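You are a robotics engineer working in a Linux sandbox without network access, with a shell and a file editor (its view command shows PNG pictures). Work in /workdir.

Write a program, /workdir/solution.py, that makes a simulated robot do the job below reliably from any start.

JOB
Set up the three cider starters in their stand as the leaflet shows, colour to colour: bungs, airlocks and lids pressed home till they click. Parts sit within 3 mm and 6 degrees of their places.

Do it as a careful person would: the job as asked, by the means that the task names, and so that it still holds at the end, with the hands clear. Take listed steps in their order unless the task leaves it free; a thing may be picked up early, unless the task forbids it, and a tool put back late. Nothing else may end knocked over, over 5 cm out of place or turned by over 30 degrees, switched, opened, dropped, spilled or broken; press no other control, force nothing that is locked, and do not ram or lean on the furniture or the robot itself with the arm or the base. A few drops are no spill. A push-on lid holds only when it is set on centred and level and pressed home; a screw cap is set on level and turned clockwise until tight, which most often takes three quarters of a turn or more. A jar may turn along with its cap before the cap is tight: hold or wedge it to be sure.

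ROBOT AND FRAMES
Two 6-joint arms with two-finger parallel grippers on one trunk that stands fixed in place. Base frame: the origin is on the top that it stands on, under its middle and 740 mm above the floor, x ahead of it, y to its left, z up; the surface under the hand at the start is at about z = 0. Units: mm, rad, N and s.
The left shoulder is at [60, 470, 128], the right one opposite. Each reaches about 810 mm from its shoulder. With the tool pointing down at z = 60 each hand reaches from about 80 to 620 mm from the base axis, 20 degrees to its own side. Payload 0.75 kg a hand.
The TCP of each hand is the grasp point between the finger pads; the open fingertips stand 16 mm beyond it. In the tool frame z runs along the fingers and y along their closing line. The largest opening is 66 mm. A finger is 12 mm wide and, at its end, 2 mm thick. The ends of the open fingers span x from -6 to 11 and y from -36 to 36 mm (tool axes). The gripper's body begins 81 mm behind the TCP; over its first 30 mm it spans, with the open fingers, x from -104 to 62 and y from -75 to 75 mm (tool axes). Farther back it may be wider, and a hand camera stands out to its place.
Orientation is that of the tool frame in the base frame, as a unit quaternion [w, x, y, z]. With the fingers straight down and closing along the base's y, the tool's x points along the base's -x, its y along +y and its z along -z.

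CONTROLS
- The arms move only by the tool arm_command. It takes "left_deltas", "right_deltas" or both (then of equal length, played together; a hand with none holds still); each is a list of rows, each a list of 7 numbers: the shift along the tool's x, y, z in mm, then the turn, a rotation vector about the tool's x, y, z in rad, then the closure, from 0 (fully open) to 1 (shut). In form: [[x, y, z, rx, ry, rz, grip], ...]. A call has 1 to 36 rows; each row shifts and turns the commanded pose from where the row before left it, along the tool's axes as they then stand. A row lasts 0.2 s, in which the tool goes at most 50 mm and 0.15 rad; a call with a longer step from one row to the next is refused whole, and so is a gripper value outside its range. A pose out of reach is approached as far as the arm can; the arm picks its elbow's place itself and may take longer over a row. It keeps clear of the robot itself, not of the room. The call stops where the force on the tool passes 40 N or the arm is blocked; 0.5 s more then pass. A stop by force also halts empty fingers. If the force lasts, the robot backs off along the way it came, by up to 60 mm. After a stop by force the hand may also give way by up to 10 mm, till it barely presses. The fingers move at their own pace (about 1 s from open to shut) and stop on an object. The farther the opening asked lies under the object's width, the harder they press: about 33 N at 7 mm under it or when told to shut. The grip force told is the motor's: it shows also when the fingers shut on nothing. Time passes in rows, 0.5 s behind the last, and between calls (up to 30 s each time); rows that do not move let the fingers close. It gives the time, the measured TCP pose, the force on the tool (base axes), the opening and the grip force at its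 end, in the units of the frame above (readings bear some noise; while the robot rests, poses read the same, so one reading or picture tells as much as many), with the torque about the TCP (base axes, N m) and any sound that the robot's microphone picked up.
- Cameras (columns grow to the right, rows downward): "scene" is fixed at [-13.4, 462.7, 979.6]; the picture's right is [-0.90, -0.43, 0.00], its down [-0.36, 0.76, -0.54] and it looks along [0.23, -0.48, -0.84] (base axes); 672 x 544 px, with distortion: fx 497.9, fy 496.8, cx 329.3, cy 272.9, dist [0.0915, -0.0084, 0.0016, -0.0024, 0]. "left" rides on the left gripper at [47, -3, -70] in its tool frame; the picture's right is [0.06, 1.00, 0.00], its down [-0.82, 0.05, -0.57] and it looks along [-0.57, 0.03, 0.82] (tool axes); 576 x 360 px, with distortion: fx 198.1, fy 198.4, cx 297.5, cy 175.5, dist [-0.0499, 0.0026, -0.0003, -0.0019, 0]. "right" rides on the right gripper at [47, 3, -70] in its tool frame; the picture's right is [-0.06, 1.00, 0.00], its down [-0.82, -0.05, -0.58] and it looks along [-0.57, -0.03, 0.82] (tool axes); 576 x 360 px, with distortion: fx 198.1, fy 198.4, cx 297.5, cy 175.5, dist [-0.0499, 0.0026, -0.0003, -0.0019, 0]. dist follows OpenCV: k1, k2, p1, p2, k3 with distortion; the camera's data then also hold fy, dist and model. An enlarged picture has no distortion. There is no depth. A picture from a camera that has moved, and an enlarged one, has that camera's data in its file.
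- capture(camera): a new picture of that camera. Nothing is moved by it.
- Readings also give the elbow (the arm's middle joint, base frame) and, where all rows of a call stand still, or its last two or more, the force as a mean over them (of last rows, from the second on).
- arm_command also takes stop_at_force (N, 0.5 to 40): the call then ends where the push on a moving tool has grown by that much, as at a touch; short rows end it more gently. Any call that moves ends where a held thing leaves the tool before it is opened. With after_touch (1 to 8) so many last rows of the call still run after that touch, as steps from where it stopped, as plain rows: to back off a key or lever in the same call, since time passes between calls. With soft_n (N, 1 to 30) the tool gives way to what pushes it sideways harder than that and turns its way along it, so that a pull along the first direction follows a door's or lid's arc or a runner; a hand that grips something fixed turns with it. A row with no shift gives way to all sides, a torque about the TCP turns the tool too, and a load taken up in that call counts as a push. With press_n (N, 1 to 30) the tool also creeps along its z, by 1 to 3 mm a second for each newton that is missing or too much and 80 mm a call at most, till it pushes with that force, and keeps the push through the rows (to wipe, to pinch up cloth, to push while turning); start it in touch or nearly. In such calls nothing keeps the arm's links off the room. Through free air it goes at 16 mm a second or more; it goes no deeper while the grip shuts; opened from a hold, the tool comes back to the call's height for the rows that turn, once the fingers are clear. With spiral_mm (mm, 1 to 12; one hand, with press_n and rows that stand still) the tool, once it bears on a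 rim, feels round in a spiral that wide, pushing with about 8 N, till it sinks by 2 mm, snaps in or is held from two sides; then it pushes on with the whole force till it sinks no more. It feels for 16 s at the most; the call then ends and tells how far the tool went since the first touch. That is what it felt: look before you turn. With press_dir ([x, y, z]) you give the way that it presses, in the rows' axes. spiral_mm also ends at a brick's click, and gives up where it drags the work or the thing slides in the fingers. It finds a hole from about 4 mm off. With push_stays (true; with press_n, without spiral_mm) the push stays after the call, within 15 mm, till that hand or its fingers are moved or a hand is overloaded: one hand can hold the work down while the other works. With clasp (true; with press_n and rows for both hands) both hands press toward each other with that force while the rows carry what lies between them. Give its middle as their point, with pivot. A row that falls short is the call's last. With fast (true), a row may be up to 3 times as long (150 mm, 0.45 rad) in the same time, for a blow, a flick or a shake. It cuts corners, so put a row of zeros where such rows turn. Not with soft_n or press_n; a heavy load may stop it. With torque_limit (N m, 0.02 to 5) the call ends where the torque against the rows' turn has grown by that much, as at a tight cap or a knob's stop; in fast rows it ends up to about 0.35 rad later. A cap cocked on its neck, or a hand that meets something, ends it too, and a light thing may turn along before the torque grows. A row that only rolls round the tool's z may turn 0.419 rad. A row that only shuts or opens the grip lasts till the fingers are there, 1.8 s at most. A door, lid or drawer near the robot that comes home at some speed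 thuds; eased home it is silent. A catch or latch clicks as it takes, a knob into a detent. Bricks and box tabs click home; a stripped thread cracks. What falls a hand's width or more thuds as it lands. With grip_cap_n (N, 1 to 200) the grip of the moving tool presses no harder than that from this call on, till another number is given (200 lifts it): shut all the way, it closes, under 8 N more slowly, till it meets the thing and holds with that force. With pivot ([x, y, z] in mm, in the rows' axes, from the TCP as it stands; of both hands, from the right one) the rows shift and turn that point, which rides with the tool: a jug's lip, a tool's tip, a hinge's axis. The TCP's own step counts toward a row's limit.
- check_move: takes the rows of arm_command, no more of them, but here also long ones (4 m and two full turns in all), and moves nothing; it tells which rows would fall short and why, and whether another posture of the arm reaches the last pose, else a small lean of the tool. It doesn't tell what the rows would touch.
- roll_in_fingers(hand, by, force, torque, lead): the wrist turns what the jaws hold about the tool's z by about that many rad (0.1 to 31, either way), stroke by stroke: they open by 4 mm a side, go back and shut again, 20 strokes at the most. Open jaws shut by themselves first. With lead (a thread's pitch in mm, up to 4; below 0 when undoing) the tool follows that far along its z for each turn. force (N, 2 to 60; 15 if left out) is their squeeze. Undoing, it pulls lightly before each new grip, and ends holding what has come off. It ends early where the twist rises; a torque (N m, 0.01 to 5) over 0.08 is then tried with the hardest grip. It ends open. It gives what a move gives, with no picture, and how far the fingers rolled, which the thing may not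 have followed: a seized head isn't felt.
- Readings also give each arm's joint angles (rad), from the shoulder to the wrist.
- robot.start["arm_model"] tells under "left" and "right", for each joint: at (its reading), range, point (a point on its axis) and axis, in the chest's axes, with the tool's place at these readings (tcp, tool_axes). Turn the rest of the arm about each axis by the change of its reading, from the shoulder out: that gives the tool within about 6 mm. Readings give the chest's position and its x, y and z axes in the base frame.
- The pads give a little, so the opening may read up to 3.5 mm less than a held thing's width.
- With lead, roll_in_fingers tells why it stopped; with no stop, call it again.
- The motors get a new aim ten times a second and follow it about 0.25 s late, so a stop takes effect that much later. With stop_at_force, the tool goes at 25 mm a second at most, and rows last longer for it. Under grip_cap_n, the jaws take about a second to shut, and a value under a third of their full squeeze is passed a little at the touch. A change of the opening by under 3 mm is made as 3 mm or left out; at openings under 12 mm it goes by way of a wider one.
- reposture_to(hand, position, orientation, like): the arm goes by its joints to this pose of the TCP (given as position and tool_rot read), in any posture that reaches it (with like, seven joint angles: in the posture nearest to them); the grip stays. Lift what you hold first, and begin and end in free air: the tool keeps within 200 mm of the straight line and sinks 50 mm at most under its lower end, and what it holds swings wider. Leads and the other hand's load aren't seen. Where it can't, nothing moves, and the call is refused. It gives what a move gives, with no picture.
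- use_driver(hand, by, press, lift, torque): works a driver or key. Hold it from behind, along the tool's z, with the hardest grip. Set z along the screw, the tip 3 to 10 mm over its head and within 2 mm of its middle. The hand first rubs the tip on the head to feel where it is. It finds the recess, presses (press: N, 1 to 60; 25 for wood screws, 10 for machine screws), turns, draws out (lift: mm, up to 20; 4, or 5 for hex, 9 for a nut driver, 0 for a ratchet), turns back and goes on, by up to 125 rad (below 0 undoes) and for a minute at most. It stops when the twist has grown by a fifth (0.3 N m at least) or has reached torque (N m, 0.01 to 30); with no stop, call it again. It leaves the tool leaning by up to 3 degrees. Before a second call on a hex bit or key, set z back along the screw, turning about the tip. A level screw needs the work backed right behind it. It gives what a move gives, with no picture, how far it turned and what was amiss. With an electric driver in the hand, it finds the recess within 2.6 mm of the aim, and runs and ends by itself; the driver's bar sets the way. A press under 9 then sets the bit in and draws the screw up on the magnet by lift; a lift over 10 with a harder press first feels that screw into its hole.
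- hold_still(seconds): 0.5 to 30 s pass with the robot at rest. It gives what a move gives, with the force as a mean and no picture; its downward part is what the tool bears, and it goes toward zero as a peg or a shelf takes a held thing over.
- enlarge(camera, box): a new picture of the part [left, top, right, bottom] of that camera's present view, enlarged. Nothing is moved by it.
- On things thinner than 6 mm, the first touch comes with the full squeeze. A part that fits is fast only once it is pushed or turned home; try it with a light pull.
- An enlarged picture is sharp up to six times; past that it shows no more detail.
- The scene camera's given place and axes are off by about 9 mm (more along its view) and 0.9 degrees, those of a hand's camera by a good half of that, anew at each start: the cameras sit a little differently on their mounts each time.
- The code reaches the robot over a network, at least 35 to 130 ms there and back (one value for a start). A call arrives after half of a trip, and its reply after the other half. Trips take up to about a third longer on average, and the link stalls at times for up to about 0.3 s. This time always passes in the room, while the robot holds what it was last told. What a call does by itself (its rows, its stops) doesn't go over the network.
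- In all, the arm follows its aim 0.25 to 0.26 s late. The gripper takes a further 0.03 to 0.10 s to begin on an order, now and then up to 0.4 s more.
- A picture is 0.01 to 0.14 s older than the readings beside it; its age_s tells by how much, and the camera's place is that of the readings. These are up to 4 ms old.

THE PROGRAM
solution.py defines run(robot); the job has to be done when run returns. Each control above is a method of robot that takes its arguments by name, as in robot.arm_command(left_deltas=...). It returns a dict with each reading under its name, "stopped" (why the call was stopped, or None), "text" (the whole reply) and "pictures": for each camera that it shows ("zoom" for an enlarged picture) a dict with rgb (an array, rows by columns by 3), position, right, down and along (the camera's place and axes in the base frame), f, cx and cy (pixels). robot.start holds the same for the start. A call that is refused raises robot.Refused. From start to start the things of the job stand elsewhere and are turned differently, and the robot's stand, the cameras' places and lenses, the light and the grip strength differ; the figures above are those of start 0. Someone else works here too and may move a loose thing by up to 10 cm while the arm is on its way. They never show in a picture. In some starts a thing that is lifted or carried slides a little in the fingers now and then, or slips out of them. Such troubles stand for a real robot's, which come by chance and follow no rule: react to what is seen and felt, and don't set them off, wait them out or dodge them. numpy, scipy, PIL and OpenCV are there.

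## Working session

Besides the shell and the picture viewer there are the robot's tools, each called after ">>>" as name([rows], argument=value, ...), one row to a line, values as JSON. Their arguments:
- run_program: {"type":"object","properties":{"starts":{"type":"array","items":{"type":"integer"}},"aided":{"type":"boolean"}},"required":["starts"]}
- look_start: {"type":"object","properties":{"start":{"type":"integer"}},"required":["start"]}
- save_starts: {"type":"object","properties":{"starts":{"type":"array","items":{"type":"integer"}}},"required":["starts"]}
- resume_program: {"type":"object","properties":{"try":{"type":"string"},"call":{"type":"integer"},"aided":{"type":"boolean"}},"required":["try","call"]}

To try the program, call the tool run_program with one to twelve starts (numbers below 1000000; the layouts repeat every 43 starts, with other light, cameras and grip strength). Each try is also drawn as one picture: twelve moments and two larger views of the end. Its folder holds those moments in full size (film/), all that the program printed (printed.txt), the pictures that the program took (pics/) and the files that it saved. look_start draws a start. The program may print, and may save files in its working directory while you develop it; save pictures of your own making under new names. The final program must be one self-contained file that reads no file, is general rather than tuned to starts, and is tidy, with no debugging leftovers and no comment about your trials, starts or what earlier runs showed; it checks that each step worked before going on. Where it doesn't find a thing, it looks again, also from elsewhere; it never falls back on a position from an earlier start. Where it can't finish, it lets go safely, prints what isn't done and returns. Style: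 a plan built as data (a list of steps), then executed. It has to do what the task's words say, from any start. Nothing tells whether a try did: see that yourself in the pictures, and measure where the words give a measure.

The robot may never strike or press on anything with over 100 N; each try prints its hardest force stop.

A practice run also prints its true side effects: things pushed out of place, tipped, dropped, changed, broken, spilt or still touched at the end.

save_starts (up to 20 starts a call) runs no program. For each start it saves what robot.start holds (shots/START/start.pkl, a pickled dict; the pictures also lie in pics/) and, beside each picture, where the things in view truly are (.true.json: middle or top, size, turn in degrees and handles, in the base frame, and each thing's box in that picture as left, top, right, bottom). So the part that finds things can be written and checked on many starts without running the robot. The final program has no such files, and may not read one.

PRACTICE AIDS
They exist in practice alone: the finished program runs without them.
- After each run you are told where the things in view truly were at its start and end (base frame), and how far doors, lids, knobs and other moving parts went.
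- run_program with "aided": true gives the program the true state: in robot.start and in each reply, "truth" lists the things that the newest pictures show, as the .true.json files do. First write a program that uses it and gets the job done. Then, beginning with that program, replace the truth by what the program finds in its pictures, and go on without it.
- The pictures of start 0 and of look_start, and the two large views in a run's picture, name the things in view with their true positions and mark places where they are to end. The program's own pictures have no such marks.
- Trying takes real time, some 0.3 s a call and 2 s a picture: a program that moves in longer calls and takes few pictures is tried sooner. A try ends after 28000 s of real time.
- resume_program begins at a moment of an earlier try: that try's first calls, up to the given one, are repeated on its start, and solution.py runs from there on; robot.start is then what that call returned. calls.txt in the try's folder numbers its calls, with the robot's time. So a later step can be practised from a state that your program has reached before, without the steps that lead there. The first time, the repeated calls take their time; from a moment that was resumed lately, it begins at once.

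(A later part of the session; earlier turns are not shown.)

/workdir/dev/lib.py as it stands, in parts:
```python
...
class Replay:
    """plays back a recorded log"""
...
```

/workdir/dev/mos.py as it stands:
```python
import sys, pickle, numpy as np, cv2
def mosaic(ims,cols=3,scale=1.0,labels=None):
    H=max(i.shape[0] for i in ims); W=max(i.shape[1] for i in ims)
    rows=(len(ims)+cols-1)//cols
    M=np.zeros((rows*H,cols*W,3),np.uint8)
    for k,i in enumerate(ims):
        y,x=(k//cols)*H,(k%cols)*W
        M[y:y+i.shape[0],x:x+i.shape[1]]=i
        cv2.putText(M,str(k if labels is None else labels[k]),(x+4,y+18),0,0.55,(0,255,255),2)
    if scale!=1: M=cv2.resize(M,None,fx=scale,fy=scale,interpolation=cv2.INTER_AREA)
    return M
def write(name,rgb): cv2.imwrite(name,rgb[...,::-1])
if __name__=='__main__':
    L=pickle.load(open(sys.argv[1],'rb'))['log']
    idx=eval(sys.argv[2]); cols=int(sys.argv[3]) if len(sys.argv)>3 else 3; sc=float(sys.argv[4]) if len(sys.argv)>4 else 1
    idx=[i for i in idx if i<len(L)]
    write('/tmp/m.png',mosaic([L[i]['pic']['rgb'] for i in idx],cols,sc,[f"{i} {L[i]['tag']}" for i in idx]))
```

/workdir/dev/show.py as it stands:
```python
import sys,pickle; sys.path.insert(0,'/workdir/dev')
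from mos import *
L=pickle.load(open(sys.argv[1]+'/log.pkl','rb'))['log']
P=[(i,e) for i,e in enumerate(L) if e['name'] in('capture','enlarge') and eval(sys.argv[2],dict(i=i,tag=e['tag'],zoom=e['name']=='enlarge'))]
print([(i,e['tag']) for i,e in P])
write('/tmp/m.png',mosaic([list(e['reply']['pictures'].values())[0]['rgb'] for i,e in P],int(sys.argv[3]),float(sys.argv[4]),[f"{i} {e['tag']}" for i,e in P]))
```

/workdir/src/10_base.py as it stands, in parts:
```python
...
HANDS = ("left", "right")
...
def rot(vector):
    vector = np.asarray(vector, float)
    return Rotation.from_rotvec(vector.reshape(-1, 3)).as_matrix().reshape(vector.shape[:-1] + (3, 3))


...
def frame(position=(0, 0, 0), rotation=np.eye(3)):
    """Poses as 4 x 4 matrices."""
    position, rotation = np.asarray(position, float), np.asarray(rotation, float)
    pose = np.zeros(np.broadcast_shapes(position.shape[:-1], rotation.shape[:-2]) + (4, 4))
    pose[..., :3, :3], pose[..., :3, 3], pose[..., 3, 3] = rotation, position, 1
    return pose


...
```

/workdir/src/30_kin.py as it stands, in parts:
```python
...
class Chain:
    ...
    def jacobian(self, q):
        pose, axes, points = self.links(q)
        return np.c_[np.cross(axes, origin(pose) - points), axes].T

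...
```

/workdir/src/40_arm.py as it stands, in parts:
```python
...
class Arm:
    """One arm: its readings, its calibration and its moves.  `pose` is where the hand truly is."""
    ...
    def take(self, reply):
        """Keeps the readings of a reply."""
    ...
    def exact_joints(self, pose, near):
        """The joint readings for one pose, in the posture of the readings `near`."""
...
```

View /tmp/m.png

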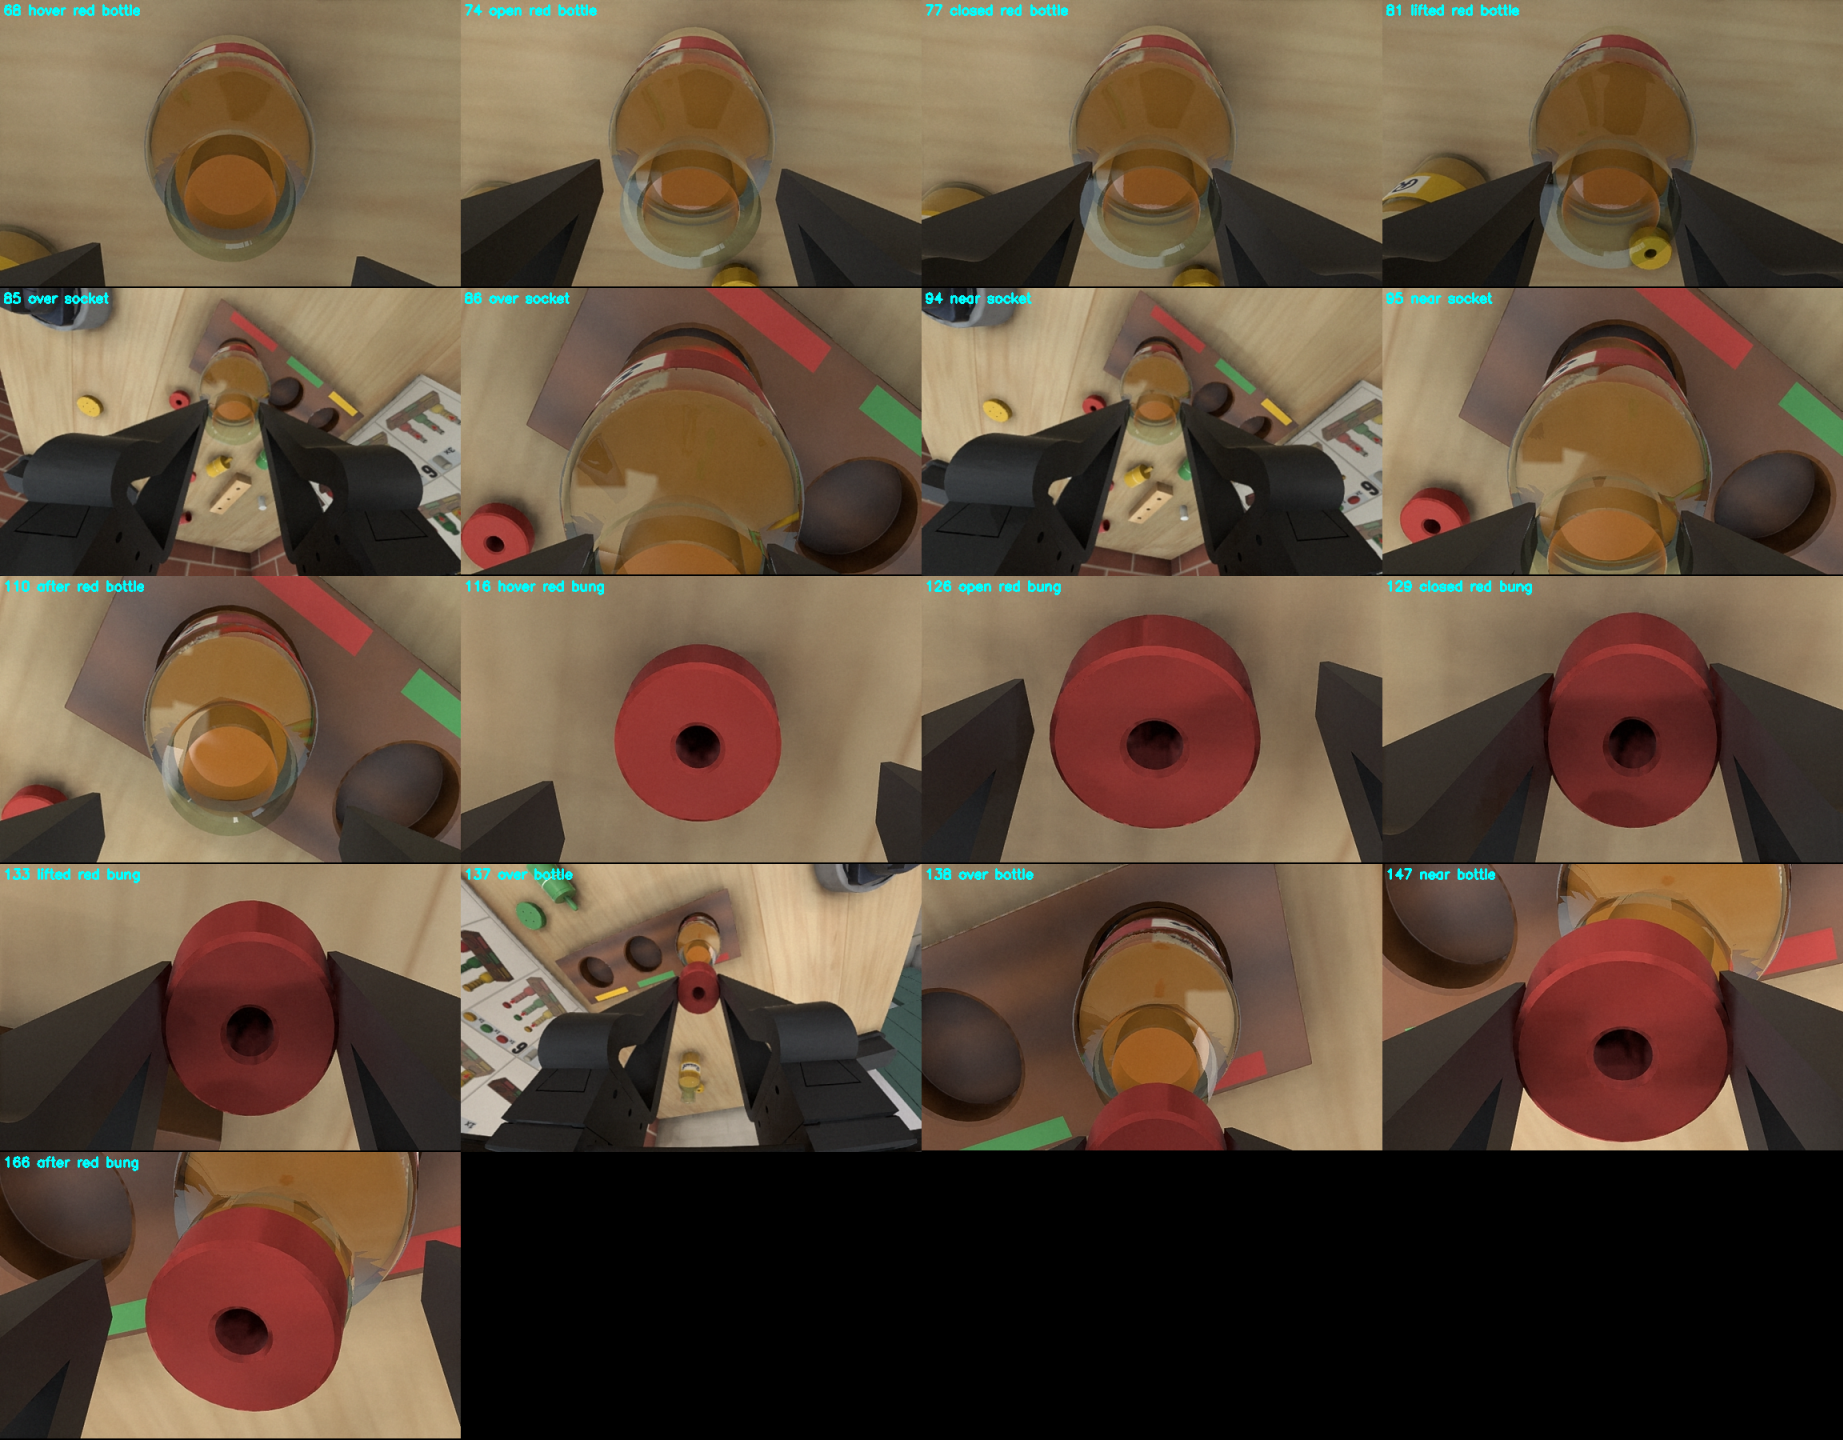

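```bash
cd /workdir
cat > /tmp/t.py <<'EOF'
exec(open('/workdir/dev/lib.py').read())
R=Replay('runs/013_start6'); L=R.log
print(L[158]['reply']['text']); print(L[158]['reply'].keys())
for i,e in enumerate(L):
    r=e['reply']
    if e['name']=='arm_command' and i>125: print(i,r['t'],r['right_gripper_width'],r['right_finger_force'],r['right_force'],[l for l in r['text'].split('\n') if not l.startswith(('left','right','t:','chest'))])
# stiffness
arms={h:Arm(R,h) for h in HANDS}; cmd={h:a.reading for h,a in arms.items()}; D=[]
for i,e in enumerate(L):
    if e['name']!='arm_command': continue
    if 'press_n' in e['args']: break
    h='left' if 'left_deltas' in e['args'] else 'right'; a=arms[h]; q0=a.q
    for row in e['args'][h+'_deltas']: cmd[h]=cmd[h]@frame(row[:3],rot(row[3:6]))
    a.take(e['reply']); qc=a.exact_joints(cmd[h],a.q); r=e['reply']
    tau=a.chain.jacobian(a.q).T@np.r_[np.array(r[h+'_force'])/1000,r[h+'_moment']]
    D.append(np.r_[h=='left',i,qc-a.q,tau,a.q-q0])
D=np.array(D)
for s in(1,0):
    d=D[(D[:,0]==s)&((D[:,1]<77)|(D[:,1]>110))]
    for j in range(6):
        p=np.polyfit(d[:,2+j],d[:,8+j],1); print(s,j,p,'res',np.std(d[:,8+j]-np.polyval(p,d[:,2+j])).round(3),'lag sd',np.std(d[:,2+j]).round(4))
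print(np.c_[D[:,1],D[:,2:8]*1000,D[:,14:]*1000][(D[:,1]>64)].round(0).astype(int))
EOF
python3 /tmp/t.py
```

```text
t: 178.0
left_position: [295.1, 435.3, 244.0]
left_tool_rot: [-0.023, 0.137, 0.99, 0.029]
left_force: [1.6, -1.4, 0.1]
left_mean force: [2.24, -0.37, 0.35]
left_moment: [-0.02, -0.03, -0.04]
left_gripper_width: 49.7
left_finger_force: 0.0
left_joint angles: [0.19, -0.368, 0.0, 1.892, -0.054, 1.669, -0.089]
left_elbow: [9.1, 480.0, 428.9]
right_position: [232.8, 23.0, 154.2]
right_tool_rot: [0.08, -0.575, 0.811, -0.071]
right_force: [4.3, 12.3, 23.4]
right_mean force: [4.3, 12.97, 21.32]
right_moment: [-0.14, 0.36, -0.06]
right_gripper_width: 30.7
right_finger_force: 32.6
right_joint angles: [1.314, 0.583, 0.0, 0.976, -0.211, 1.553, 0.08]
right_elbow: [115.0, -262.0, 346.0]
right joints allow a turn about the tool's z of: [2.967, -3.142]
chest position: [0.1, 0.0, 128.1]
chest axes: [[1.0, 0.0, 0.0001], [0.0, 1.0, 0.0], [-0.0001, 0.0, 1.0]]
dict_keys(['stopped', 'text', 't', 'left_position', 'left_tool_rot', 'left_force', 'left_mean force', 'left_moment', 'left_gripper_width', 'left_finger_force', 'left_joint angles', 'left_elbow', 'right_position', 'right_tool_rot', 'right_force', 'right_mean force', 'right_moment', 'right_gripper_width', 'right_finger_force', 'right_joint angles', 'right_elbow', "right joints allow a turn about the tool's z of", 'chest position', 'chest axes', 'truth', 'pictures'])
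127 155.1 25.9 33.2 [2.2, 10.1, -0.1] []
130 156.5 25.7 32.6 [0.4, 0.6, -6.4] []
131 157.3 25.7 33.0 [-0.2, 1.6, -5.8] []
134 160.2 25.7 33.1 [-5.1, -11.6, -7.0] []
135 162.4 25.7 33.0 [-6.6, -18.7, -9.0] []
136 163.2 25.7 33.1 [-6.4, -17.3, -8.5] []
139 165.0 30.2 33.4 [5.0, 19.1, 3.2] []
140 165.8 30.7 33.4 [1.5, 6.8, -2.1] []
141 166.6 30.7 33.1 [-2.0, -8.3, -3.7] []
142 167.4 30.7 32.7 [1.6, 5.4, 3.1] []
143 168.2 30.7 33.3 [-1.7, -12.4, -5.2] []
144 169.0 30.7 32.9 [-4.8, -13.0, -4.5] []
145 169.9 30.7 32.7 [0.2, 1.3, 2.2] []
148 170.9 30.7 33.0 [0.2, 2.1, 4.5] []
150 171.8 30.7 32.7 [5.7, 14.9, 10.4] []
152 172.8 30.7 33.4 [2.4, 5.8, 4.0] []
154 174.6 30.7 32.9 [5.1, 14.9, 17.6] []
156 176.3 30.7 33.3 [4.4, 12.2, 16.2] []
158 178.0 30.7 32.6 [4.3, 12.3, 23.4] []
160 179.7 30.7 32.6 [3.6, 14.0, 33.7] []
162 180.8 48.7 0.0 [0.7, 1.4, 4.0] []
163 182.0 48.7 0.1 [-2.5, -7.7, -5.0] []
164 182.8 48.7 0.1 [-2.1, -9.0, -5.7] []
1 0 [-21.14  -0.28] res 0.776 lag sd 0.0074
1 1 [-1.16  0.1 ] res 0.505 lag sd 0.0165
1 2 [-197.2    -1.67] res 1.751 lag sd 0.0089
1 3 [-4.99  0.09] res 0.235 lag sd 0.0091
1 4 [98.51 -0.41] res 1.372 lag sd 0.0075
1 5 [-1.72 -0.01] res 0.035 lag sd 0.0119
0 0 [-15.88  -0.03] res 0.658 lag sd 0.0048
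0 1 [2.41 0.24] res 1.32 lag sd 0.0156
0 2 [-245.71   -0.63] res 2.062 lag sd 0.0084
0 3 [-7.19  0.  ] res 0.224 lag sd 0.0091
0 4 [57.06 -0.02] res 1.889 lag sd 0.005
0 5 [-1.37 -0.01] res 0.035 lag sd 0.0084
[[  65  -15   19   -3   24    3  -20  -12   11  235   95 -205 -121]
 [  66  -16   19   -7   23    7  -20    1   -1    4    0   -3    1]
 [  69   -8   19   -8   16    8  -21    7   24   87   -7 -106  -10]
 [  70   -8   13   -1   21    3  -17    1   35   54   -5  -86   -4]
 [  71  -11   -9   -4   23    7  -14   -5    0    8   11   -9    9]
 [  72   -7  -18  -13   18   12  -19    4    1   -8   -9    9   -8]
 [  75   -8  -15  -11   20    7  -18    2   -3   -2   -2    5   -1]
 [  78  -22  -17  -20   25   12  -22    0  -54 -126    7  184   16]
 [  79  -23  -17  -19   25   10  -23    1   -1   -2    0    2    1]
 [  82  -16   13  -14   14    9   -7 -650  267 -771   59  439 -288]
 [  83   -3   17  -24    1    4    7 -373  550 -333  -61 -158  392]
 [  84   -2   17  -24    0    6    6   -1    0    0    1   -2    1]
 [  87    1   14   -2   -3    0    1   12    4  106   -4 -105   13]
 [  88   -6   -5   -8    0    3   -9   -2    0   11   -7   -8   -2]
 [  89   -3   -9  -23    1    9    1   -5    0   -6   11    7  -11]
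 [  90    3   -9  -19   -1    2    8    3    0   -4  -14   -6   11]
 [  91    2  -10  -10    5   14    5    2    0    9    9    0    2]
 [  92   -2  -10  -26   -4    9   -5   -4    0   -4   -1    9   -1]
 [  93    3  -12  -14   -1   -2   -1    3    2  -13   -4   -4   -7]
 [  96    2  -11    2    3   -6    9    1   -1   31    6  -21    4]
 [  98   -1   10    5   -5   -7    4   -4   -1   19   -2  -25    7]
 [ 100    6   10    8   -3   -5    1    2    5   20   -3  -25  -10]
 [ 102    6   10    7    3   -5   10    1    3   23    4  -20    4]
 [ 104    4   15   13   -6  -11    8    2   -2   11   -1  -14    3]
 [ 106    5   11   11   -2  -10    8   -1    4    2   -3   -2   -1]
 [ 107    4  -21    2   -2   -5   -1    1    4 -154    0  165    0]
 [ 108    4  -21    6   -2   -9   -1    0    0   -4    0    4    0]
 [ 111  -16  -10   -4   21    6  -20 1009 -848  827  -16    0   90]
 [ 112    5   -2   -2   -5    1    8    3  -13    5   -3   -4    5]
 [ 113   -8   14  -18   12   -4  -19 1091  625 -137  -53 -459 -545]
 [ 114   -9   12  -16   12   -3  -17    1    2   -2    0    0   -1]
 [ 117  -11   11   -2   16    0  -14  -11   41   19   22  -77   -8]
 [ 118   -5   11   -3   12   -2  -14    4   40   32   -9  -67   10]
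 [ 119   -6    7  -16   17    4  -15    0    4   -2    8   -7  -14]
 [ 120   -4  -14  -15    9   11   -5   -3    0   -1   -5    8    4]
 [ 121    0  -20    2    9    1   -3   -2    0    0    1   -2    1]
 [ 122    0  -26    5    9    1   -4    4   -1    1    0    0    4]
 [ 123   -1  -30    4    9    3   -7    0   -1    2    0   -1   -7]
 [ 124   -1  -28    1   14    8   -6    0   -4    3   -6    5   12]
 [ 127   -1  -27    1   14    1   -5    1    0    0    0    7   -1]
 [ 130   -7  -26  -12   20    3  -12   -4  -77  -71    5  132   -6]
 [ 131   -8  -25  -11   20    1  -15    0   -1   -1    0    2    3]
 [ 134   -7    9  -16   11    7    6  -67   32 -602   52  304  164]
 [ 135   -2    8  -10    7    4    0   28  387 -500  -55  379  383]
 [ 136   -2    5   -4    6    0    0    0    3   -6    1    4    0]
 [ 139   -3  -33    1    2    0   -1   74  -58  281 -177 -214   60]
 [ 140   -7  -31  -17    6    8   -3   -3  -21   -4   -6   12    1]
 [ 141   -2  -11  -12   13   -3   -6    3   -1   -9    4   -1   -7]
 [ 142   -3   -7    1   10    1    1   -6   -1    7    3   -5    5]
 [ 143   -1   -5  -13    6    2   -3    9    1   -1   -8   14    4]
 [ 144   -7    0  -10   14   -6   -6   -4    0   -3    6  -11   -9]
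 [ 145   -6    4    2   11    4    1   -1    1    5    2    2    5]
 [ 148   -5    0   14    8  -14   -3    0    4    4   -8  -11    7]
 [ 150    1  -10   10   22   -3   -8    1  -14   36    0  -35   -5]
 [ 152   -1   17    9   22    0   -1    3    0   16    5  -11    8]]
```

```bash
cd /workdir && wc -l src/*.py dev/*.py && cat build.sh
```

```text
  108 src/10_base.py
  419 src/20_vision.py
   65 src/30_kin.py
  152 src/40_arm.py
   72 src/50_calib.py
   59 src/60_room.py
  174 src/70_world.py
   89 src/80_plan.py
   46 dev/base.py
   24 dev/cal1.py
   45 dev/cal2.py
   29 dev/cal3.py
   29 dev/e1.py
   34 dev/e2.py
   17 dev/e3.py
   27 dev/e4.py
   19 dev/e5.py
    5 dev/e6.py
   25 dev/e7.py
   45 dev/lib.py
   17 dev/mos.py
   45 dev/opt_survey.py
   35 dev/rec.py
    6 dev/show.py
   60 dev/t2.py
  105 dev/v0.py
   52 dev/x.py
 1803 total
#!/bin/bash
# ./build.sh -> final; ./build.sh dev/x.py -> with dev recorder and x.py
cd /workdir; if [ $# -gt 0 ]; then cat src/*.py dev/rec.py "$@" > solution.py; else cat src/*.py > solution.py; fi
python3 -m py_compile solution.py && rm -rf __pycache__
```

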